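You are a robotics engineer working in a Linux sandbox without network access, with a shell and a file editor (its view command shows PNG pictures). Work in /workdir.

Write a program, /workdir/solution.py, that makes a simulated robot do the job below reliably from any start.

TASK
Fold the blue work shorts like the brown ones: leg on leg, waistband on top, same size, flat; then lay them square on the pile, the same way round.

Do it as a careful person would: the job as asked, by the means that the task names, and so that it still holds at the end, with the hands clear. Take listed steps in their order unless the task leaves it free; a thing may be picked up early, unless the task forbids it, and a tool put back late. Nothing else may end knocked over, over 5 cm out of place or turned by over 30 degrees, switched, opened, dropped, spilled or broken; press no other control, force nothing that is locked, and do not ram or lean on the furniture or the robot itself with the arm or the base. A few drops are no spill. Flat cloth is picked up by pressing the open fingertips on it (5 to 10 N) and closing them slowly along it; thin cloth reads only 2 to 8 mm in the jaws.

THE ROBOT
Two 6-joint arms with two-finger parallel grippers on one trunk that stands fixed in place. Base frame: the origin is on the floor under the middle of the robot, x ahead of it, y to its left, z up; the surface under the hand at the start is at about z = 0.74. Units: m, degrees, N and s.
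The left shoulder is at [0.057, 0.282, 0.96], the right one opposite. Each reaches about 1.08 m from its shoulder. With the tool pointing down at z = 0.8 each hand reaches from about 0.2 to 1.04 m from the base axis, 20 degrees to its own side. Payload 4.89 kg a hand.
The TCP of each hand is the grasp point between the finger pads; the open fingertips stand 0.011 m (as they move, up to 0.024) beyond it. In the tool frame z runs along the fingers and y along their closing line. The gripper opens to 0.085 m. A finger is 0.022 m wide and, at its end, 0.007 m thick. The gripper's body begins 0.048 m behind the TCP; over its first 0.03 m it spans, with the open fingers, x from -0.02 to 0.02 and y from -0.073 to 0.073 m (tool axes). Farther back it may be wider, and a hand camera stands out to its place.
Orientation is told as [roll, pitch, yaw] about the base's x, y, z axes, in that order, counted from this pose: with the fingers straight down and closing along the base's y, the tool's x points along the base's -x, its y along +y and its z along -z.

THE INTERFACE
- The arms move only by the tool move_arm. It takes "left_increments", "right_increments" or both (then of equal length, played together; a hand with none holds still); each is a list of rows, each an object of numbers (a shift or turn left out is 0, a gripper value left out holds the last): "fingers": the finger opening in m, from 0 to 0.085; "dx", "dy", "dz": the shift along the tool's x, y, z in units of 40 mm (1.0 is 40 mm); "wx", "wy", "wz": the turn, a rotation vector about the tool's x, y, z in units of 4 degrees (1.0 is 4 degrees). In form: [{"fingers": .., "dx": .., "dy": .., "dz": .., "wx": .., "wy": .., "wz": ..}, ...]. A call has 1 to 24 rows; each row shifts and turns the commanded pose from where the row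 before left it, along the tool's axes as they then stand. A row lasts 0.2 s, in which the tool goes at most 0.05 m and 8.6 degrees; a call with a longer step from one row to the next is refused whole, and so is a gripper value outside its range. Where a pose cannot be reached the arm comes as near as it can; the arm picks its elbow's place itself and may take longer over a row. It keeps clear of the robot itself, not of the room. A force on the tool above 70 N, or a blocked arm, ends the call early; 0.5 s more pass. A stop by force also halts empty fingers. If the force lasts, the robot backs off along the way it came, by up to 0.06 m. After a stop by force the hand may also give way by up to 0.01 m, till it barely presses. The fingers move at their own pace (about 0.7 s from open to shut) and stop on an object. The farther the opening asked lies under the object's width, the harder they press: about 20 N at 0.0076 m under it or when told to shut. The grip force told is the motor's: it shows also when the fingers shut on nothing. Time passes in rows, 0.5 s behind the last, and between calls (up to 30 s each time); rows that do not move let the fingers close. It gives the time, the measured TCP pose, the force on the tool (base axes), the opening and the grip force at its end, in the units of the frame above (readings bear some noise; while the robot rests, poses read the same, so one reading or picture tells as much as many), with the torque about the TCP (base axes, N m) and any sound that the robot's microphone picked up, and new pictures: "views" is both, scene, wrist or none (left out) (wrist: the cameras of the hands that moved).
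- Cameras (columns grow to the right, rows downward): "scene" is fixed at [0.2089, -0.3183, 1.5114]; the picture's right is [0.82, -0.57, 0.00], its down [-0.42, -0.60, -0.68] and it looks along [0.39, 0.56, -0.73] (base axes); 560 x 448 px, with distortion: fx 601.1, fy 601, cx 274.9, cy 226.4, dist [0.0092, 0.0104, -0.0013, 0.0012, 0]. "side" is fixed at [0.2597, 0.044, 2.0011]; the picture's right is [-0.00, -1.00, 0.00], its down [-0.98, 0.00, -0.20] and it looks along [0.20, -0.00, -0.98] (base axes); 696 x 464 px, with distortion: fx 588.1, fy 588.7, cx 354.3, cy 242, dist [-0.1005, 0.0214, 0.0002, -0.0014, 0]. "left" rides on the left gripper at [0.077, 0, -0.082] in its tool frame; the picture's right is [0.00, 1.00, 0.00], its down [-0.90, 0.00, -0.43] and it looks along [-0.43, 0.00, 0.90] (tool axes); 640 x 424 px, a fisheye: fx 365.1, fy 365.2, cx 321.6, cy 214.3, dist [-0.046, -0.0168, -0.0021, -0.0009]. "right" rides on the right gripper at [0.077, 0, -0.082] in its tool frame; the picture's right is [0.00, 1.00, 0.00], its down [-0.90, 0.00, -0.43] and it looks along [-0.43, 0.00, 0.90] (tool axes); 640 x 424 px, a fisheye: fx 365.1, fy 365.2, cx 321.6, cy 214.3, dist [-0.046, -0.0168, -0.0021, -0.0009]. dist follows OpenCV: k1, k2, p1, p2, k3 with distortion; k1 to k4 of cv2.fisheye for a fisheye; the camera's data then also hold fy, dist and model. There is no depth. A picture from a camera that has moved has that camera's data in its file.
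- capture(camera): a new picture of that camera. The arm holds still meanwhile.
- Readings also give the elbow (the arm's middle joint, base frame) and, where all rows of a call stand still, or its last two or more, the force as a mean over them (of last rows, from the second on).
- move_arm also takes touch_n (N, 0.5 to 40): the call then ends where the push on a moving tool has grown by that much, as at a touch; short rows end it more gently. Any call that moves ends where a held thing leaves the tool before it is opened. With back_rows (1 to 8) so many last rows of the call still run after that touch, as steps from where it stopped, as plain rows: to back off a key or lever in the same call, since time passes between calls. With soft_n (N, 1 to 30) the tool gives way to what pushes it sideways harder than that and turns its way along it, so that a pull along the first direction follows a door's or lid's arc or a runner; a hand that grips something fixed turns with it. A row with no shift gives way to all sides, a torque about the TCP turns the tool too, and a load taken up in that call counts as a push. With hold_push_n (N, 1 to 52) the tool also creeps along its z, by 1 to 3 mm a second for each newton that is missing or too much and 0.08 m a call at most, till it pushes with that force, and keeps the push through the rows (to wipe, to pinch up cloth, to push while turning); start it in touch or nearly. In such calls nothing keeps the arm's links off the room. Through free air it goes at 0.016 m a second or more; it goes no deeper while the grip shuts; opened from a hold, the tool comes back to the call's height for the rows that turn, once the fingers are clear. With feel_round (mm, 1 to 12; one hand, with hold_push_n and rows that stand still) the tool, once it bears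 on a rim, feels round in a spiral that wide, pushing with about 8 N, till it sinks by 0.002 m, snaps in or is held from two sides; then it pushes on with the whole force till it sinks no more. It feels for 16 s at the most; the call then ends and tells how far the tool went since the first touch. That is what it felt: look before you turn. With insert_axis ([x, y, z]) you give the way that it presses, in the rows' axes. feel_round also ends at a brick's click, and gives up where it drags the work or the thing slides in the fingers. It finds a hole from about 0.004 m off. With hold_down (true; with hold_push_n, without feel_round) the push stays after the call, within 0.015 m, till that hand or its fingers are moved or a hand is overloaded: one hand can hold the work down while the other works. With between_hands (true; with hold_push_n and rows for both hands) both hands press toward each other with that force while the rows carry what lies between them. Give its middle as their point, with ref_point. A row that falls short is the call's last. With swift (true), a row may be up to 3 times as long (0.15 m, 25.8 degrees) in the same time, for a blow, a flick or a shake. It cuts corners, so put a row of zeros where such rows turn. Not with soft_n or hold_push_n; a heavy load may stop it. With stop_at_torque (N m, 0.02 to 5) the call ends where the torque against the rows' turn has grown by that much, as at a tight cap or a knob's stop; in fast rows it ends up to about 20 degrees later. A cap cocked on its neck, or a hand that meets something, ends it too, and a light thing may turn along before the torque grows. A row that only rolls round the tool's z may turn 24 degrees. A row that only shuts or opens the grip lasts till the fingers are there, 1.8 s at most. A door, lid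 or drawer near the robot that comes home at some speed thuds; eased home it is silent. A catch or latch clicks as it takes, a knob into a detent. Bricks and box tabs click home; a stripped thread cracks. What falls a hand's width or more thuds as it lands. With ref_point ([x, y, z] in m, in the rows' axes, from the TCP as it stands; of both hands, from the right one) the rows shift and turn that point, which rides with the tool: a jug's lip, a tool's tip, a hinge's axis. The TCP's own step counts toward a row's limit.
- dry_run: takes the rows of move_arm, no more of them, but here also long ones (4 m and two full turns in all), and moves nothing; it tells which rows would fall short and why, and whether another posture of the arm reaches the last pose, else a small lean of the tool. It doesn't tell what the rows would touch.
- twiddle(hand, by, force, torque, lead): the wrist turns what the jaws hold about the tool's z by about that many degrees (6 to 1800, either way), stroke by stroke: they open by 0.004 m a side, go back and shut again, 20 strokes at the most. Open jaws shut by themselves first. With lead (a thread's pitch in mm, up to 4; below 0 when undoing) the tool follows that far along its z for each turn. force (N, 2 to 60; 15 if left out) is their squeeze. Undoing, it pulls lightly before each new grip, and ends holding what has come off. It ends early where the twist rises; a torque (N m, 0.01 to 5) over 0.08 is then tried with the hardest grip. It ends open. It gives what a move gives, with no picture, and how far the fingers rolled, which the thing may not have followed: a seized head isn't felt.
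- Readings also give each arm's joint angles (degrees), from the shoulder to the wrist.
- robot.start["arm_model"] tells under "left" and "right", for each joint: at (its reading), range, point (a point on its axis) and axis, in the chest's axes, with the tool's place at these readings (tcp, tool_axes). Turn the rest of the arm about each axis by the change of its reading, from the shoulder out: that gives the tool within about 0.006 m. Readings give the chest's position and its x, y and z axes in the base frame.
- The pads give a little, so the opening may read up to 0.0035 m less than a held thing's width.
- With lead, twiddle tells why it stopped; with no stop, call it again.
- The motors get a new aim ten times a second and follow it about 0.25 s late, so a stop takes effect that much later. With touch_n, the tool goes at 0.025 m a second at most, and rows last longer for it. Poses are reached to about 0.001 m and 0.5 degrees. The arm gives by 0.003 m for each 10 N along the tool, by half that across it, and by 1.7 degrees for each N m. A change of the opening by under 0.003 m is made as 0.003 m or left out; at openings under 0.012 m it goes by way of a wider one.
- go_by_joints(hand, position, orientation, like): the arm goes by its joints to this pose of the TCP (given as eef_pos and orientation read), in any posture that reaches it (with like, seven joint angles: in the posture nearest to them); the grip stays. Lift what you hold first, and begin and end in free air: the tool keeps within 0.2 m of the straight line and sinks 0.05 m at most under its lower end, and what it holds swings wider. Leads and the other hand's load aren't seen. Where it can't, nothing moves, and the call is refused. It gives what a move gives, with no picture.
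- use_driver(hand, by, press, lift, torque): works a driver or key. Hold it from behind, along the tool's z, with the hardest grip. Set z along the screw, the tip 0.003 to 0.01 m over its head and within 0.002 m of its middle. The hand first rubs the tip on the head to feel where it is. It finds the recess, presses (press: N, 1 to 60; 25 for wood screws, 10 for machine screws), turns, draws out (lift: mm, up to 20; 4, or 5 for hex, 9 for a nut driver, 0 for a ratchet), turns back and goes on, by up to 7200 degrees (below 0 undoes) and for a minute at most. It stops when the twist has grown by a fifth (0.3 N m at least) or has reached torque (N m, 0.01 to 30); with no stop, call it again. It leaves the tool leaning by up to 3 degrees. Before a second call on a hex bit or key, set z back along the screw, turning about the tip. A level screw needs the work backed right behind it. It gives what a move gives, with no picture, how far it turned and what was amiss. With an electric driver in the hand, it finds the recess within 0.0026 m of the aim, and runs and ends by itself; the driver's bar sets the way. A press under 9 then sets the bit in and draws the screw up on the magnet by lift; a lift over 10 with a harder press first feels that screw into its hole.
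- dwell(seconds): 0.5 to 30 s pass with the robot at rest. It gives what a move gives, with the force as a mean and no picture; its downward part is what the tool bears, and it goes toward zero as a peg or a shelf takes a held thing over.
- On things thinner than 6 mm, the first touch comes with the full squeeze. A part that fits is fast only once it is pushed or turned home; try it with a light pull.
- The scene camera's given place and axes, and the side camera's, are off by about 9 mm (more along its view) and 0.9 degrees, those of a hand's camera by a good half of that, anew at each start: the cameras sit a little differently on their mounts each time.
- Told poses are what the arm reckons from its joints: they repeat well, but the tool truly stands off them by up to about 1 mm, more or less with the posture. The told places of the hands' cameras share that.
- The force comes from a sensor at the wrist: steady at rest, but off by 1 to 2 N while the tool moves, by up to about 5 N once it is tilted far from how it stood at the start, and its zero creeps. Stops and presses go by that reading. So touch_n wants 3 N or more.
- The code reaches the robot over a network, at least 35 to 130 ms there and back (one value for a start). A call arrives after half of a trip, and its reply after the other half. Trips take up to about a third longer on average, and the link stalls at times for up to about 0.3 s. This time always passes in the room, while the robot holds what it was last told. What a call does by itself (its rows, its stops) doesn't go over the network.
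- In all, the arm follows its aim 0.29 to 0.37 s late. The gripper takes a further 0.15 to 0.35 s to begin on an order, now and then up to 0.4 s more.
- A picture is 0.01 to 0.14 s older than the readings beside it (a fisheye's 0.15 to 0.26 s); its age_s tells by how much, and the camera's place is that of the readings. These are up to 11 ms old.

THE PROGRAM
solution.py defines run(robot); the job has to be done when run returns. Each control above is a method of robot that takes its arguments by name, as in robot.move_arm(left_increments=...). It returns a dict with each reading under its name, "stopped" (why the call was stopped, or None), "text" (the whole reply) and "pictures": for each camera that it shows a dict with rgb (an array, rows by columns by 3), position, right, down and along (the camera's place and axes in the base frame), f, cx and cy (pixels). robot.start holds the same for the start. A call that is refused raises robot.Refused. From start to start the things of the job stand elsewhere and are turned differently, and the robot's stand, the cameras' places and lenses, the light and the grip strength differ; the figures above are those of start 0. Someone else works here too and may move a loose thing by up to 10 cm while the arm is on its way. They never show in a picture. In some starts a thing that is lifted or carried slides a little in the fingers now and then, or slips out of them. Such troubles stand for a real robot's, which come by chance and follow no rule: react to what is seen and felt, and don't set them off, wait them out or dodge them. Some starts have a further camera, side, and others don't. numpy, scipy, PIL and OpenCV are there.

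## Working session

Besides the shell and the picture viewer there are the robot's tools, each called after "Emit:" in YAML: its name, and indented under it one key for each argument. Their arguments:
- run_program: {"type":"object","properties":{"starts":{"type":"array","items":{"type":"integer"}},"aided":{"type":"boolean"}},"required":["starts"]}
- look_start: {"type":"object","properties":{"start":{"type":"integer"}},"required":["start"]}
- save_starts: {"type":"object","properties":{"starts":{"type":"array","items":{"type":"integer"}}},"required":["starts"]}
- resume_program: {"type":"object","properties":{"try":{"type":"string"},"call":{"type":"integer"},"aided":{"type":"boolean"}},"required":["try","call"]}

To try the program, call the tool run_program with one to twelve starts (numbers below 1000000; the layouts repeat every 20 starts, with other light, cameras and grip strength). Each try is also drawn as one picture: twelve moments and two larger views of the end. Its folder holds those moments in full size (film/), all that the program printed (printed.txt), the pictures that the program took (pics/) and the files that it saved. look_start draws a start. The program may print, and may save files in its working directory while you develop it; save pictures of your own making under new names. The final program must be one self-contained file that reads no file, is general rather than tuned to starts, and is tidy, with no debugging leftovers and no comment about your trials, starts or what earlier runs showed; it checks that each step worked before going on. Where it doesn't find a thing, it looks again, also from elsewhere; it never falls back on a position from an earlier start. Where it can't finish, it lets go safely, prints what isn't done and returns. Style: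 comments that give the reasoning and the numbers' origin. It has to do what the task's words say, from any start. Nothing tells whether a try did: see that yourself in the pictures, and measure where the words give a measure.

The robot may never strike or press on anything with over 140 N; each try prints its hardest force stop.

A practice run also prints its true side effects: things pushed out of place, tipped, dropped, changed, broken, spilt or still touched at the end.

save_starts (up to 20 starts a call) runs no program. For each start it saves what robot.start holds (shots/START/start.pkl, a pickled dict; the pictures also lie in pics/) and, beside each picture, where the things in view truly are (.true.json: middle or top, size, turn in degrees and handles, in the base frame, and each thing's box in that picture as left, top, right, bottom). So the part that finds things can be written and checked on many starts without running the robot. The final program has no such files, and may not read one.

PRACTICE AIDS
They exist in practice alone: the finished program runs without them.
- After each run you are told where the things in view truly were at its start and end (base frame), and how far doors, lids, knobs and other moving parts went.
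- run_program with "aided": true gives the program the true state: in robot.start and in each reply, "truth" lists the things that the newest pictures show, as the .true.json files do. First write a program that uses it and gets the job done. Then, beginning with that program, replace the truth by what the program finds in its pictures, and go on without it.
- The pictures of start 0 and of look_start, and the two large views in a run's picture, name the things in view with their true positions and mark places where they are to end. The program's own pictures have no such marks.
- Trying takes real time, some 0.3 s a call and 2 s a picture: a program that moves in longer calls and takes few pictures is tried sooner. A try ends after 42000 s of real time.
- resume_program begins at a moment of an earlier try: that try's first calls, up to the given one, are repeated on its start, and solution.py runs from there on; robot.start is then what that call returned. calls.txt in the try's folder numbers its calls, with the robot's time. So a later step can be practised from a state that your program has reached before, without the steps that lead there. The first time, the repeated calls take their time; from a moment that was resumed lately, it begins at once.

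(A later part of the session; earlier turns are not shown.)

```bash
cd /workdir; sed -n 1,45p work/main_edge.py; echo ......; sed -n 385,719p work/main_edge.py
```

```text
"""Fold the blue shorts like the brown ones and lay them on the pile.

1. The hand cameras look straight down and give the outlines of shorts and pile.
2. Both hands pinch the left side seam, lay that leg on the other and smooth it.
3. Both hands pinch all layers one pile length below the waistband and lift.
   The legs swing in under the waist part, and the packet is set down flat.
4. It is then drawn onto the pile, waistband first, and looked at.

Cloth is described in its own frame: u runs from hem to waistband, v to the left.
Lengths are in m, angles in degrees, forces in N.
"""
import itertools
import math

import cv2
import numpy as np
from scipy.spatial.transform import Rotation, Slerp

HANDS = ("left", "right")
UP = np.array([0.0, 0.0, 1.0])
DOWN = np.diag([-1.0, 1.0, -1.0])  # the tool's axes at orientation [0, 0, 0]
OPEN = 0.085
FINGER_WIDTH, FINGER_THICKNESS = 0.022, 0.007

TABLE = 0.74    # as given; the first pinch feels the exact height
LAYER = 0.004   # one leg: two plies of 2 mm
PACKET = 4 * LAYER
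PILE_HEIGHT = 2 * PACKET

EDGE_OPENING = 0.038   # fold 1: what lies beyond the pinch turns back, so gather little  
EDGE_INSET = 0.006     # the outer fingertip just stands on the cloth
EDGE_FORCE = 10.0
EDGE_SHORT = 0.010
STACK_OPENING = 0.07   # fold 2: wide enough to draw the lower leg up as well
STACK_FORCE = 13.0     # lighter fingers skim the top leg, much heavier ones cannot slide
STACK_LEAN = 20.0      # the wrists lean apart, as they would meet 0.2 m from each other
STROKE_HEIGHT = 0.010  # just over two layers: a stroke meets only what stands up
V = {}  #DBG


class Trouble(Exception):
    """A step did not work."""


# ---------------------------------------------------------------- geometry
......
        self.stage = "find the shorts"

    # -- looking

    def look(self, hand, centre, spread):
        """Two pictures from 0.48 m up, each of a strip 0.34 m wide, to either side of a centre."""
        axes = self.VIEW[hand]
        across = np.array([1.0, 0, 0]) if hand == "left" else np.array([0, 1.0, 0])
        camera = axes @ [0.077, 0, -0.082] + (across * 0.07 if hand == "left" else 0)
        spots = [np.append(centre, TABLE + 0.48) + across * s * spread - camera for s in (-1, 1)]
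        pictures = []
        for spot in sorted(spots, key=lambda p: np.linalg.norm(p - self.arms.pose(hand)[0])):
            # The rows of rest let the fingers open and make up for the picture's age.
            self.arms.follow({hand: [(spot, axes)] * 3}, fingers=OPEN, views="wrist")
            pictures.append(self.arms.now["pictures"][hand])
        if hand not in self.cameras:
            self.cameras[hand] = Camera(pictures[0])
        return pictures

    def find(self, hand, centre, spread, pick, what):
        """Looks for a patch that pick accepts; looks again over it if it is cut off, or round about."""
        others = [np.add(centre, step) for step in ((0.1, 0), (-0.08, 0), (0, 0.15), (0, -0.15))]
        for _ in range(6):
            mask, tint = pick(self.cameras_view(hand, centre, spread))
            if mask is not None and not cut_off(mask, tint):
                return mask
            if mask is None and not others:
                break
            centre = others.pop(0) if mask is None else GRID[mask].mean(0)
            spread = min(spread + 0.03, 0.16)
        raise Trouble("could not see " + what)

    def cameras_view(self, hand, centre, spread):
        pictures = self.look(hand, centre, spread)
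        return lambda height: self.cameras[hand].top_view(pictures, height)

    def find_blue(self, hand, centre, spread, height):
        def pick(view):
            tint, _ = view(height)
            return next(iter(patches(tint > TINT)), None), tint

        return self.find(hand, centre, spread, pick, "the blue shorts")

    def find_shorts(self, centre):
        """The flat shorts; the gap between the legs tells the hem from the waistband."""
        mask = self.find_blue("left", centre, 0.16, self.table + LAYER)
        return Outline(mask).facing(lambda o, u, v: (u < -0.3 * o.length) & (abs(v) < 0.02))

    def find_pile(self, centre, spread, area):
        """The pile's top, about as big as area; its empty corner lies right of the waistband."""
        def pick(view):
            tint, light = view(self.table + PILE_HEIGHT)
            found = [m for m in patches(tint < -TINT) if m.sum() * CELL ** 2 < 1.6 * area]
            found.sort(key=lambda m: (cut_off(m, tint), np.linalg.norm(GRID[m].mean(0) - centre)))
            if not found:
                return None, tint
            # The sides of the pile and the rim of the lower pair are in shade.
            lit = found[0] & (light > 0.8 * np.nanmedian(light[found[0]]))
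            return next(iter(patches(lit)), found[0]), tint

        mask = self.find("right", centre, spread, pick, "the pile")
        return Outline(mask).facing(lambda o, u, v: (u > o.length / 2 - 0.05) & (v < 0.08 - o.width / 2))

    def edge_error(self, hand, shorts, u):
        """By how much the left edge lies farther out than thought, seen from close; None if moved."""
        tint, _ = self.cameras[hand].top_view([self.arms.now["pictures"][hand]], self.table + LAYER)
        edge = shorts.point(u, shorts.sides(u)[1], 0)[:2]
        near = ~np.isnan(tint) & (np.linalg.norm(GRID - edge, axis=-1) < 0.07)
        unlike = (near & ((tint > TINT) != shorts.mask)).astype(np.uint8)
        if cv2.erode(unlike, disc(0.008)).any():
            return None
        own = (GRID - shorts.centre) @ shorts.axes[:2, :2]
        strip = near & (abs(own[..., 0] - u + 0.005) < 0.01)
        if not strip.any():
            return 0.0
        along = np.ptp(own[strip][:, 0]) + CELL
        return float(((tint[strip] > TINT).sum() - shorts.mask[strip].sum()) * CELL ** 2 / along)

    # -- first fold

    def arc(self, shorts, starts, leans, sway, steps):
        """Toe paths from the left side to the mirrored places on the right.

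        leans gives each hand's lean ahead at the start and at the end; on the way the left
        hand sways sideways, so that its wrist passes under the right elbow.

        The arch is 0.65 as high as the leg is wide and rather pointed: a circle would
        pull the lower leg along, a flat path would crease the upper one.
        """
        paths = {}
        for hand in HANDS:
            u, v = starts[hand]
            paths[hand] = []
            for t in np.linspace(0, 1, steps + 1):
                s = t / 2 + (1 - math.cos(math.pi * t)) / 4
                c = 1 - 2 * s
                z = 0.65 * v * max(1 - abs(c) ** 1.3, 0) ** (1 / 1.3) + LAYER + PACKET * s
                axes = attitude(shorts.yaw, np.interp(s, (0, 1), leans[hand]),
                                sway * (1 - c * c) if hand == "left" else 0)
                paths[hand].append(toe_at(shorts.point(u, v * c + EDGE_SHORT * s, self.table + z), axes))
        return paths

    def plan_legs(self, shorts):
        """Where and how to grip: the left hand near the hem, the right one near the waistband."""
        def starts(below_waist):
            us = {"left": 0.035 - shorts.length / 2, "right": shorts.length / 2 - below_waist}
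            return {h: (u, shorts.sides(u)[1] - EDGE_INSET - EDGE_OPENING) for h, u in us.items()}

        options = {below: starts(below) for below in (0.025, 0.05, 0.075, 0.1)}

        def path_of(below, sway, left, right):
            paths = self.arc(shorts, options[below], {"left": left, "right": right}, sway, 6)
            for path in paths.values():  # with the look and the pinch before, and the strokes after
                (first, down), (last, up) = path[0], path[-1]
                path += [(first + shorts.axes @ [0, 0.02, 0] - back * down[:, 2], down) for back in (0, 0.075)]
                path += [(last + shorts.axes @ [0, -0.075, z], up) for z in (0, 0.025)]
            return paths

        def cost_of(below, sway, *leans):
            return 3000 * below + abs(sway) / 5 + sum(abs(a) + abs(b) + 2 * abs(a - b) for a, b in leans) / 10

        lefts = [(a, a + change) for a in (-25, -15, -5, 5) for change in (0, 15, 25)]
        rights = [(a, a + change) for a in (0, 10, 20, 30, 40) for change in (-20, 0, 20)]
        below, sway, left, right = best_choice(
            list(itertools.product(options, (0, -25), lefts, rights)), path_of, cost_of)
        return {hand: options[below][hand][0] for hand in HANDS}, {"left": left, "right": right}, sway

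    def stroke_end(self, shorts, pile, u, half_span):
        """How far right the toe may go at u: just past the edge, but short of the pile."""
        edge = shorts.sides(u)[0]
        own = (pile.points - shorts.centre) @ shorts.axes[:2, :2]
        beside = own[abs(own[:, 0] - u) < 0.03, 1]
        wanted = edge - half_span
        return max(wanted, beside.max() + half_span + 0.012) if len(beside) else wanted

    def stroke(self, shorts, pile, us, axes):
        """Shut fingers smooth the upper leg outward, which unrolls a turned-back edge."""
        def at(hand, v, z):
            return toe_at(shorts.point(us[hand], v, self.table + z), axes[hand])

        paths = {}
        for hand, u in us.items():
            start, end = shorts.sides(u)[0] + 0.1, self.stroke_end(shorts, pile, u, FINGER_THICKNESS)
            paths[hand] = [at(hand, start, STROKE_HEIGHT), at(hand, end, STROKE_HEIGHT), at(hand, end, 0.045)]
        self.arms.follow({h: [at(h, shorts.sides(u)[0] + 0.1, 0.045)] * 3 for h, u in us.items()}, fingers=0.0)
        self.arms.follow(paths, step=0.02)
        note("stroked", arms=self.arms, shots=1)  #DBG
        if V.get("pat") and len(us) == 2:  #DBG
            self.arms.follow({h: [at(h, shorts.sides(u)[0] + 0.010, 0.045), at(h, shorts.sides(u)[0] + 0.010, 0.009)] for h, u in us.items()}, step=0.025)  #DBG
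            self.arms.send({h: [{}] * 5 for h in us}, hold_push_n=V["pat"])  #DBG
            self.arms.shift(us, 0.04 * UP, step=0.025)  #DBG
            note("patted", arms=self.arms, shots=1)  #DBG

    def fold_legs(self, shorts, pile):
        """Lays the left leg on the right one. False if the shorts are not yet in the fingers."""
        arms = self.arms
        us, leans, sway = self.plan_legs(shorts)
        axes = {hand: attitude(shorts.yaw, ahead=leans[hand][0]) for hand in HANDS}
        vs = {hand: shorts.sides(us[hand])[1] - EDGE_INSET - EDGE_OPENING / 2 for hand in HANDS}
        errors = {}
        for hand in HANDS:  # the left one first, as the right arm crosses in front of it
            above = shorts.point(us[hand], vs[hand], self.table) - 0.075 * axes[hand][:, 2]
            hover = toe_at(above, axes[hand], EDGE_OPENING)
            if not arms.follow({hand: [(hover[0] + 0.05 * UP, hover[1])] + [hover] * 3},
                               fingers=EDGE_OPENING, views="wrist"):
                raise Trouble("a hand did not get to the side seam")
            errors[hand] = self.edge_error(hand, shorts, us[hand])
        note("hover", arms=arms, errors=errors)  #DBG
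        if None in errors.values():
            return False
        grips = {h: (shorts.point(us[h], vs[h] + errors[h], self.table + LAYER), axes[h]) for h in HANDS}
        # The tool follows the closing, so that the inner finger keeps the leg in place.
        slide = shorts.axes @ [0, -(EDGE_OPENING - 0.008) / 2, 0]
        if not arms.pinch(grips, EDGE_OPENING, EDGE_FORCE, slide):
            arms.release(EDGE_OPENING)
            return False
        note("pinched", arms=arms, table=[arms.toe(h)[2] for h in HANDS], shots=1)  #DBG

        # From here on the places are told as the close look found them.
        shorts.centre = shorts.centre + shorts.axes[:2, 1] * np.mean(list(errors.values()))
        paths = self.arc(shorts, {hand: shorts.locate(arms.toe(hand)) for hand in HANDS}, leans, sway, 22)
        axes = {hand: paths[hand][-1][1] for hand in HANDS}
        arrived = arms.follow({hand: path[1:] for hand, path in paths.items()}, step=0.048)
        note("arc", arms=arms, shots=1)  #DBG
        if not arrived or not all(arms.holds(hand) for hand in HANDS):
            raise Trouble("the leg did not get across")

        # Going on outward with loose fingers unrolls the strip that was in the pinch.
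        loose, paths = 0.03, {}
        for hand in HANDS:
            u, v = shorts.locate(arms.toe(hand))
            end = min(self.stroke_end(shorts, pile, u, loose / 2 + FINGER_THICKNESS), v)
            way = [(v, LAYER + PACKET)] + [(max(v - 0.012, end), STROKE_HEIGHT)] * 2 + [(end, STROKE_HEIGHT), (end, 0.045)]
            paths[hand] = [toe_at(shorts.point(u, w, self.table + z), axes[hand], loose) for w, z in way]
        arms.follow(paths, fingers=loose, step=0.012)
        note("swept", arms=arms, shots=1)  #DBG
        self.stroke(shorts, pile, us, axes)
        # The left wrist ducks out under the right elbow.
        ducked = attitude(shorts.yaw, leans["left"][1], -25)
        arms.follow({"left": [toe_at(shorts.point(us["left"], v, self.table + 0.06), ducked) for v in (-0.22, 0.05)]})
        arms.go({"left": self.REST})
        arms.shift(["right"], 0.03 * UP)
        self.stroke(shorts, pile, {"right": 0.0}, {"right": attitude(shorts.yaw)})
        return True

    # -- second fold and laying down

    @staticmethod
    def stack_axes(hand, yaw, ahead=0.0):
        """Jaws closing along u, with the wrists leaning apart."""
        return attitude(yaw, ahead, -STACK_LEAN if hand == "left" else STACK_LEAN, spin=-90)

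    def drape(self, place, top, hold, hang):
        """Plans the way from where the waistband touches down to where the fold ends.

        hold gives each toe's (u, v) on the laid packet, hang the cloth below the toes.
        """
        def path_of(start, first, last):
            paths = {}
            for hand, (u, v) in hold.items():
                high, low = top + hang, top + PACKET + LAYER
                way = [(start, high + 0.04, first)]
                way += [(start + (u - start) * t, high + (low - high) * t, first + (last - first) * t)
                        for t in np.linspace(0, 1, 5)]
                paths[hand] = [toe_at(place(w, v, z), self.stack_axes(hand, place.yaw, ahead)) for w, z, ahead in way]
            return paths

        # Starting a little beyond the far edge, the packet is drawn taut at the end.
        ideal = hold["left"][0] + hang + 0.01
        choices = list(itertools.product(ideal - np.arange(0, 0.07, 0.02), range(0, 61, 10), range(-40, 21, 5)))
        return path_of(*best_choice(choices, path_of, lambda start, first, last: (
            2000 * (ideal - start) + abs(first - 20) / 5 + abs(last - 15) / 2)))

    def carry(self, paths, **options):
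        if not self.arms.follow(paths, **options) or not all(self.arms.holds(hand) for hand in HANDS):
            raise Trouble("the shorts did not stay in both hands all the way")

    def lay(self, place, top, hold, hang):
        arms = self.arms
        paths = self.drape(place, top, hold, hang)
        rise = {hand: paths[hand][0][0][2] - arms.pose(hand)[0][2] for hand in HANDS}
        # Rising toward the waistband, the cloth peels off the table instead of being dragged.
        self.carry({h: [(arms.pose(h)[0] + rise[h] * UP + self.onward * 0.1, self.stack_axes(h, self.yaw, 10))] for h in HANDS}, step=0.03)
        note("lifted", arms=arms, shots=2)  #DBG
        self.carry({hand: path[:1] for hand, path in paths.items()}, step=0.03, twist=4)
        note("over", arms=arms, shots=2)  #DBG
        self.carry({hand: path[1:] for hand, path in paths.items()}, step=0.025)
        note("laid", arms=arms, shots=1)  #DBG

    def run(self):
        arms = self.arms
        arms.go({"right": self.ASIDE})
        shorts = self.find_shorts((0.54, 0.08))
        arms.go({"left": self.REST})
        self.stage = "find the pile"
        pile = self.find_pile((0.48, -0.46), 0.13, shorts.area / 3)
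        note("found", arms=arms, shorts=shorts, pile=pile)  #DBG

        self.stage = "lay leg on leg"
        for _ in range(4):
            if self.fold_legs(shorts, pile):
                break
            arms.shift(HANDS, 0.1 * UP)
            arms.go({"right": self.ASIDE})
            shorts = self.find_shorts(shorts.centre)
        else:
            raise Trouble("the fingers did not catch the side seam")

        self.stage = "fold the legs under the waist"
        pile = self.find_pile(pile.centre, 0.08, shorts.area / 3)
        middle = shorts.point(0, -shorts.width / 4, 0)[:2]
        half = Outline(self.find_blue("right", middle, 0.08, self.table + 2 * LAYER), shorts.yaw)
        note("half", arms=arms, half=half, pile=pile, shots=2)  #DBG
        u = half.length / 2 - pile.length - V.get("extra", 0.004)
        right, left = half.sides(u)[0], half.width / 2
        vs = {"left": left - 0.04, "right": right + 0.033}
        grips = {h: (half.point(u, vs[h], self.table + 3 * LAYER), self.stack_axes(h, half.yaw)) for h in HANDS}
        for hand in ("right", "left"):
            arms.go({hand: toe_at(grips[hand][0] + 0.06 * UP, grips[hand][1], STACK_OPENING)}, fingers=STACK_OPENING)
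        if not arms.pinch(grips, STACK_OPENING, STACK_FORCE):
            raise Trouble("the fingers did not catch the shorts for the second fold")
        note("pinched2", arms=arms, shots=1)  #DBG
        hang = half.length / 2 - u - STACK_OPENING / 2 + 0.006
        slack = {"left": -0.001, "right": 0.001}
        hold = {h: (pile.length / 2 - hang, half.locate(arms.toe(h))[1] + slack[h]) for h in HANDS}
        self.onward, self.yaw = half.axes[:, 0], half.yaw

        class Place:
            def __init__(s, centre, yaw):
                s.centre, s.yaw = np.array(centre), yaw

            def __call__(s, u, v, z):
                return np.append(s.centre, z) + turn("z", s.yaw) @ [u, v, 0.0]

        mode = V.get("mode", "direct")
        if mode != "direct":
            spot = Place([0.58, half.centre[1] + 0.06], half.yaw)
            self.lay(spot, self.table, hold, hang)
        if mode == "repick":
            arms.release()
            arms.go({"left": self.REST})
            packet = Outline(self.find_blue("right", spot.centre, 0.08, self.table + PACKET), half.yaw)
            note("packet", arms=arms, packet=packet, shots=2)  #DBG
            W, d, ahead = V["W3"], V["d3"], V["a3"]
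            u = -packet.length / 2 + d - W / 2
            right, left = packet.sides(-packet.length / 2 + d)[0], packet.width / 2
            vs = {"left": left - 0.045, "right": right + 0.033}
            z = self.table + PACKET + 0.004 - W / 2 * math.sin(math.radians(ahead))
            grips = {h: (packet.point(u, vs[h], z), self.stack_axes(h, half.yaw, ahead)) for h in HANDS}
            for hand in ("right", "left"):
                arms.go({hand: toe_at(grips[hand][0] + 0.06 * UP, grips[hand][1], W)}, fingers=W)
            slide = turn("z", half.yaw) @ turn("y", -ahead) @ [(W - 0.012) / 2 * V["s3"], 0, 0]
            if not arms.pinch(grips, W, V["F3"], slide):
                raise Trouble("no repick")
            note("pinched3", arms=arms, shots=1)  #DBG
            hang = packet.length / 2 - (u + W / 2) + 0.006
            hold = {h: (packet.length / 2 - hang, packet.locate(arms.toe(h))[1] + slack[h]) for h in HANDS}
        self.stage = "lay them on the pile"
        self.lay(Place(pile.centre, pile.yaw), self.table + PILE_HEIGHT, hold, hang)
        arms.release()
        note("released", arms=arms, shots=1)  #DBG
        arms.go({"left": self.REST})
        laid = Outline(self.find_blue("right", pile.centre, 0.08, self.table + PILE_HEIGHT + PACKET), pile.yaw)
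        note("done", arms=arms, laid=laid, pile=pile, shots=2)  #DBG


def run(robot):
    setup(robot)  #DBG
    job = Job(robot)
    try:
        job.run()
    except (Trouble, robot.Refused) as trouble:
        print(f"Not done: could not {job.stage} ({trouble}).")
        note("trouble", arms=job.arms, why=str(trouble), shots=2)  #DBG
        job.arms.release()
```

```bash
cd /workdir; cat work/tops.py; cat work/halves.py; cat work/s8.py; cat work/fake.py; cat work/cam.py; ls runs/008_start0 runs/008_start0/film runs/008_start0/pics | head -100
```

```text
"""top views (from the last pair of right-hand pictures before a tag) with the true pile outline"""
import sys,json,glob,os; sys.path.insert(0,'/workdir/work')
from cam import *
def pile_rect(t):
    a=math.radians(t['yaw']+90); R=np.array([[math.cos(a),-math.sin(a)],[math.sin(a),math.cos(a)]])
    return np.array([[.139,.1585],[.139,-.1585],[-.139,-.1585],[-.139,.1585]])@R.T+t['centre'][:2]
def top(pics,z,c,half=0.22,res=0.001):
    n=np.arange(round(2*half/res))*res; xs=c[0]+half-n; ys=c[1]+half-n
    X,Y=np.meshgrid(xs,ys,indexing='ij'); out=np.zeros(X.shape+(3,),np.uint8); best=np.full(X.shape,9.)
    for p in pics:
        u,v=project(p,np.dstack([X,Y,np.full_like(X,z)])); off=np.hypot(X-p['position'][0],Y-p['position'][1])
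        use=(v>1)&(v<(255 if p['model']=='fisheye' else 1000))&(u>0)&(off<best)
        im=cv2.remap(p['rgb'],u.astype(np.float32),v.astype(np.float32),cv2.INTER_LINEAR); out[use]=im[use]; best[use]=off[use]
    return out,lambda P:np.round(np.c_[c[1]+half-P[:,1],c[0]+half-P[:,0]]/res).astype(np.int32)
if __name__=='__main__':
    out,which=sys.argv[1:3]; ims=[]
    for d in sys.argv[3:]:
        L=log(d); fs=sorted(glob.glob(d+'/pics/*_right.png'))
        br=[t for l in L for t in l.get('brown',[]) if t['centre'][2]>0.76]
        if not br: continue
        if which=='end': pics=[load(f) for f in fs[-2:]]; z=0.785; c=br[-1]['centre']
        elif which=='pile': pics=[load(f) for f in fs[1:3]]; z=0.772; c=br[0]['centre']
        im,f=top(pics,z,c); im=np.ascontiguousarray(im[...,::-1]); cv2.polylines(im,[f(pile_rect(br[-1]))],True,(0,0,255),1)
        cv2.putText(im,d.split('/')[-1],(4,14),0,0.5,(0,0,255),1); ims.append(im)
    while len(ims)%4: ims.append(0*ims[0])
    cv2.imwrite(out,np.vstack([np.hstack(ims[i:i+4]) for i in range(0,len(ims),4)]))
import sys; sys.path.insert(0,'/workdir/work')
from tops import *; from pick import pics_at
out,tag=sys.argv[1:3]; ims=[]
for d in sys.argv[3:]:
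    fs=pics_at(d,tag,'right')
    if not fs: continue
    L=log(d); b=next(t for t in L[0]['truth'] if 'blue' in t['name']); x0,yc=b['own_corners'][0][0],b['neck'][1]
    l=next(l for l in L if l['tag']==tag); c=l[tag]['c']
    im,f=top([load(g) for g in fs],0.748 if tag=='half' else 0.756,c,0.27); im=np.ascontiguousarray(im[...,::-1])
    if tag=='half':
        cv2.polylines(im,[f(np.array([(x0+u,yc-half(u)) for u in np.linspace(0,.48,49)]+[(x0+.48,yc),(x0,yc)]))],True,(0,0,255),1)
    for p in l['blue']['own_corners']+[l['blue']['neck']]: cv2.circle(im,tuple(f(np.array([p[:2]]))[0].tolist()),3,(0,255,255),1)
    im=np.ascontiguousarray(im[:,70:-70]); cv2.putText(im,d.split('/')[-1],(4,14),0,0.5,(0,0,255),1); ims.append(im)
while len(ims)%4: ims.append(0*ims[0])
cv2.imwrite(out,np.vstack([np.hstack(ims[i:i+4]) for i in range(0,len(ims),4)]))
import sys,json,glob,numpy as np
np.set_printoptions(precision=3,suppress=True,linewidth=220)
tags=sys.argv[1].split(',')
for d in sys.argv[2:]:
    L=[json.loads(l) for l in open(glob.glob(d+'/**/log.jsonl',recursive=True)[0])]
    print(d.split('/')[-1],L[0].get('v') if 'v' in tags else ''); n=0
    for l in L:
        if l['tag']=='call': n+=1
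        if l['tag'] in tags or l['stop']:
            s=f"  [{n}] {l['tag']:9s} r{l['real']}"
            if 'left' in l: s+=f" gap {l['left']['gap']*1000:.1f} {l['right']['gap']*1000:.1f} Fz {l['left']['F'][2]:.0f} {l['right']['F'][2]:.0f}"
            if l.get('blue'):
                oc=np.array(l['blue']['own_corners']); s+=f" hemd {np.round((oc[1]-oc[0])*1000).astype(int)} waistd {np.round((oc[2]-oc[3])*1000).astype(int)} rhem {oc[0][:2]} neck {np.array(l['blue']['neck'])} top {l['blue']['top_z']}"
            for k in('shorts','pile','half','packet','laid'):
                if k in l: o=l[k]; s+=f" {k}({o['c'][0]:.3f},{o['c'][1]:.3f} {o['yaw']:.1f} {o['L']:.3f}x{o['W']:.3f})"
            for k in('errors','table','choice','room','why'):
                if k in l: s+=f" {k}={l[k]}"
            print(s,l['stop'] or '')
"""kinematic stand-in: catches bugs and clearance problems"""
import sys, pickle, json, math, copy, importlib.util, os, time
import numpy as np, cv2
from scipy.spatial.transform import Rotation as Rot
DOWN=np.diag([-1.,1.,-1.]); H=('left','right')
def half(u): return float(np.interp(u,[0,0.17,0.19,0.25,0.3,0.35,0.4,0.445,0.48],[0.317,0.30,0.287,0.279,0.266,0.246,0.222,0.198,0.198]))
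US=np.linspace(0,0.48,40)
def Rz(d): a=math.radians(d); return np.array([[math.cos(a),-math.sin(a)],[math.sin(a),math.cos(a)]])
def packet(): # centred
    L=0.278
    pts=[(L/2,0.1585)]+[(L/2-(0.48-u),0.1585-half(u)) for u in np.linspace(0.48,0.40,5)]+[(0.063,-0.1585),(-L/2,0.1585-0.29),(-L/2,0.1585)]
    return np.array(pts)
class Refused(Exception): pass
class Fake:
    Refused=Refused
    def __init__(s,k,M):
        s.M=M; s.start=pickle.load(open(f'/workdir/shots/{k}/start.pkl','rb')); s.k=k
        T={}
        import glob
        for f in glob.glob(f'/workdir/shots/{k}/pics/*.true.json'):
            for t in json.load(open(f))['things']:
                if 'brown' in t['name'] and t['centre'][2]<0.76: continue
                T[t['name']]=t
        b=T['blue work shorts']; s.x0=b['own_corners'][0][0]; s.yc=b['neck'][1]
        lay=pickle.load(open('/workdir/work/lay.pkl','rb'))
        s.pile=(*(lay[k][2] or [0.45,-0.38]),lay[k][3] or 0.)
        s.pose={h:[np.array(s.start[h+'_eef_pos'],float),Rot.from_euler('xyz',s.start[h+'_orientation'],degrees=True).as_matrix()@DOWN] for h in H}
        s.gap={h:0.085 for h in H}; s.hold={h:False for h in H}; s.t=0; s.state=0; s.n=0; s.minroom=[]; s.place=None
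        c=s.start['pictures']['left']; s.cam={k:c[k] for k in('f','fy','cx','cy','dist','model')}
        v,u=np.mgrid[:424,:640]; x=(u-c['cx'])/c['f']; y=(v-c['cy'])/c['fy']; r=np.hypot(x,y)+1e-9
        th=np.linspace(0,1.3,500); rr=th*np.polyval([*c['dist'][::-1],1],th**2); t=np.interp(r,rr,th)
        s.rays=np.dstack([np.sin(t)*x/r,np.sin(t)*y/r,np.cos(t)]); s.fing=c['rgb'][300:350].copy()
    def polys(s):
        px,py,yaw=s.pile[-3:]
        out=[(packet()@Rz(yaw).T+[px,py],0.772,(150,120,80))]
        right=[(s.x0+u,s.yc-half(u)) for u in US]
        if s.state==0: P=right+[(s.x0+u,s.yc+half(u)) for u in US[::-1]]+[(s.x0,s.yc+.035),(s.x0+.19,s.yc+.012),(s.x0+.19,s.yc-.012),(s.x0,s.yc-.035)]
        elif s.state==1: P=np.array([(u,-half(u)) for u in US]+[(.48,-.008),(.19,-.008),(0,-.035)])@Rz(s.half[1]).T+s.half[0]
        else: P=packet()@Rz(s.place[1]).T+s.place[0]
        out.append((np.array(P),0.744 if s.state<2 else s.place[2],(60,85,130)))
        return sorted(out,key=lambda o:o[1])
    def picture(s,h):
        p,R=s.pose[h]; pos=p+R@[0.077,0,-0.082]; a=math.asin(0.43)
        right=R@[0,1,0]; down=R@[-math.cos(a),0,-math.sin(a)]; along=R@[-math.sin(a),0,math.cos(a)]
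        d=s.rays@np.array([right,down,along]); rgb=np.full((424,640,3),(205,198,190),np.uint8)
        for P,z,col in s.polys():
            q=pos[:2]+d[...,:2]*((z-pos[2])/np.minimum(d[...,2],-1e-3))[...,None]
            m=np.zeros((2000,2000),np.uint8); cv2.fillPoly(m,[np.round((P+[0,1])*1000).astype(np.int32)],1)
            i=np.clip(np.round((q+[0,1])*1000),0,1999).astype(int); rgb[m[i[...,1],i[...,0]]>0]=col
        rgb[300:350]=s.fing
        return dict(s.cam,rgb=rgb,position=pos,right=right,down=down,along=along)
    def reply(s,pics=()):
        r=dict(time_s=s.t,stopped=None,text='',pictures={h:s.picture(h) for h in pics})
        for h in H:
            r[h+'_eef_pos']=s.pose[h][0].tolist(); r[h+'_orientation']=Rot.from_matrix(s.pose[h][1]@DOWN).as_euler('xyz',degrees=True).tolist()
            r[h+'_finger_gap']=s.gap[h]; r[h+'_contact_force']=[0,0,0]; r[h+'_finger_force']=0; r[h+'_wrist_torque']=[0,0,0]
        return r
    def capture(s,camera):
        s.n+=1
        if camera not in H: raise Refused()
        return s.reply([camera])
    def move_arm(s,views=None,hold_push_n=None,**k):
        s.n+=1; rows={h:k[h+'_increments'] for h in H if h+'_increments' in k}; n={len(r) for r in rows.values()}
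        assert len(n)==1; n=n.pop(); assert 1<=n<=24,n
        path={h:[] for h in H}; was=dict(s.hold)
        for i in range(n):
            for h in rows:
                r=rows[h][i]; d=np.array([r.get(a,0) for a in('dx','dy','dz')])*.04; w=np.array([r.get(a,0) for a in('wx','wy','wz')])*4
                assert np.linalg.norm(d)<=.05 and np.linalg.norm(w)<=8.6,(d,w)
                p,R=s.pose[h]; s.pose[h]=[p+R@d,R@Rot.from_rotvec(w,degrees=True).as_matrix()]
                if 'fingers' in r:
                    assert 0<=r['fingers']<=.085
                    if r['fingers']>0.015:
                        if s.hold[h] and h=='right':
                            if s.state==0:
                                s.state=1; e=s.pose['right'][0]-s.pose['left'][0]; toe=s.pose['right'][0]+s.M.toe_offset(s.pose['right'][1]); e=toe-s.pose['left'][0]-s.M.toe_offset(s.pose['left'][1])
                                yaw=math.degrees(math.atan2(e[1],e[0])); s.half=(toe[:2]+Rz(yaw)@[-0.44,0.036],yaw)
                            else:
                                s.state=2; toe=sum(s.pose[g][0]+s.M.toe_offset(s.pose[g][1]) for g in H)/2; e=s.pose['left'][0]-s.pose['right'][0]
                                yaw=math.degrees(math.atan2(-e[0],e[1])); s.place=(toe[:2]+Rz(yaw)@[0.115,-.008],yaw,toe[2]-.004)
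                        s.hold[h]=False
                    elif hold_push_n and r['fingers']==0: s.hold[h]=True
                    s.gap[h]=0.006 if s.hold[h] else r['fingers']
            for h in H: path[h].append(tuple(s.pose[h]))
        room=s.M.room([path])[0]; s.minroom.append((round(float(room),3),s.n))
        zmin=min((p+s.M.toe_offset(R,s.gap[h]))[2] for h in H for p,R in path[h]); zmax=max(p[2] for h in rows for p,R in path[h])
        if zmin<0.737 or zmax>1.17: print('   z',s.n,round(zmin,3),round(zmax,3))
        s.t+=n*.2+.6
        return s.reply(list(rows) if views else ())
if __name__=='__main__':
    spec=importlib.util.spec_from_file_location('sol','/workdir/solution.py')
    os.makedirs('/tmp/fake',exist_ok=True); os.chdir('/tmp/fake')
    for k in map(int,sys.argv[1:]):
        M=importlib.util.module_from_spec(spec); spec.loader.exec_module(M); M.LOG=f'log{k}.jsonl'
        if os.path.exists(M.LOG): os.remove(M.LOG)
        f=Fake(k,M); t=time.time(); M.run(f)
        print(k,'calls',f.n,'sim',round(f.t),'cpu',round(time.time()-t),'room',sorted(f.minroom)[:4],'pile',np.round(f.pile[-3:],3),'end',f.place and (np.round(f.place[0],3),round(f.place[1],1)))
import sys; sys.path.insert(0,'/workdir/work')
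from lib import *
import glob
def load(f):
    c=json.load(open(f[:-4]+'.json')); c['rgb']=cv2.imread(f)[...,::-1].copy()
    for k in('position','right','down','along'): c[k]=np.array(c[k])
    c.setdefault('fy',c['f']); return c
def log(d): return [json.loads(l) for l in open(glob.glob(d+'/**/log.jsonl',recursive=True)[0])]
runs/008_start0:
calls.txt
film
film.png
log.jsonl
pics
printed.txt
solution.py

runs/008_start0/film:
00_0s.png
01_21s.png
02_34s.png
03_43s.png
04_59s.png
05_70s.png
06_87s.png
07_95s.png
08_111s.png
09_123s.png
10_132s.png
11_140s.png

runs/008_start0/pics:
000_left.json
000_left.png
000_right.json
000_right.png
000_scene.json
000_scene.png
000_side.json
000_side.png
002_left.json
002_left.png
003_left.json
003_left.png
006_right.json
006_right.png
008_right.json
008_right.png
009_left.json
009_left.png
011_right.json
011_right.png
012_right.json
012_right.png
017_scene.json
017_scene.png
020_scene.json
020_scene.png
022_scene.json
022_scene.png
025_scene.json
025_scene.png
033_scene.json
033_scene.png
034_right.json
034_right.png
035_right.json
035_right.png
037_right.json
037_right.png
038_right.json
038_right.png
039_scene.json
039_scene.png
040_side.json
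040_side.png
047_scene.json
047_scene.png
049_scene.json
049_scene.png
050_side.json
050_side.png
052_scene.json
052_scene.png
053_side.json
053_side.png
055_scene.json
055_scene.png
057_scene.json
057_scene.png
060_right.json
060_right.png
062_right.json
062_right.png
063_scene.json
063_scene.png
064_side.json
064_side.png
070_scene.json
070_scene.png
072_scene.json
072_scene.png
073_side.json
073_side.png
075_scene.json
075_scene.png
076_side.json
076_side.png
```

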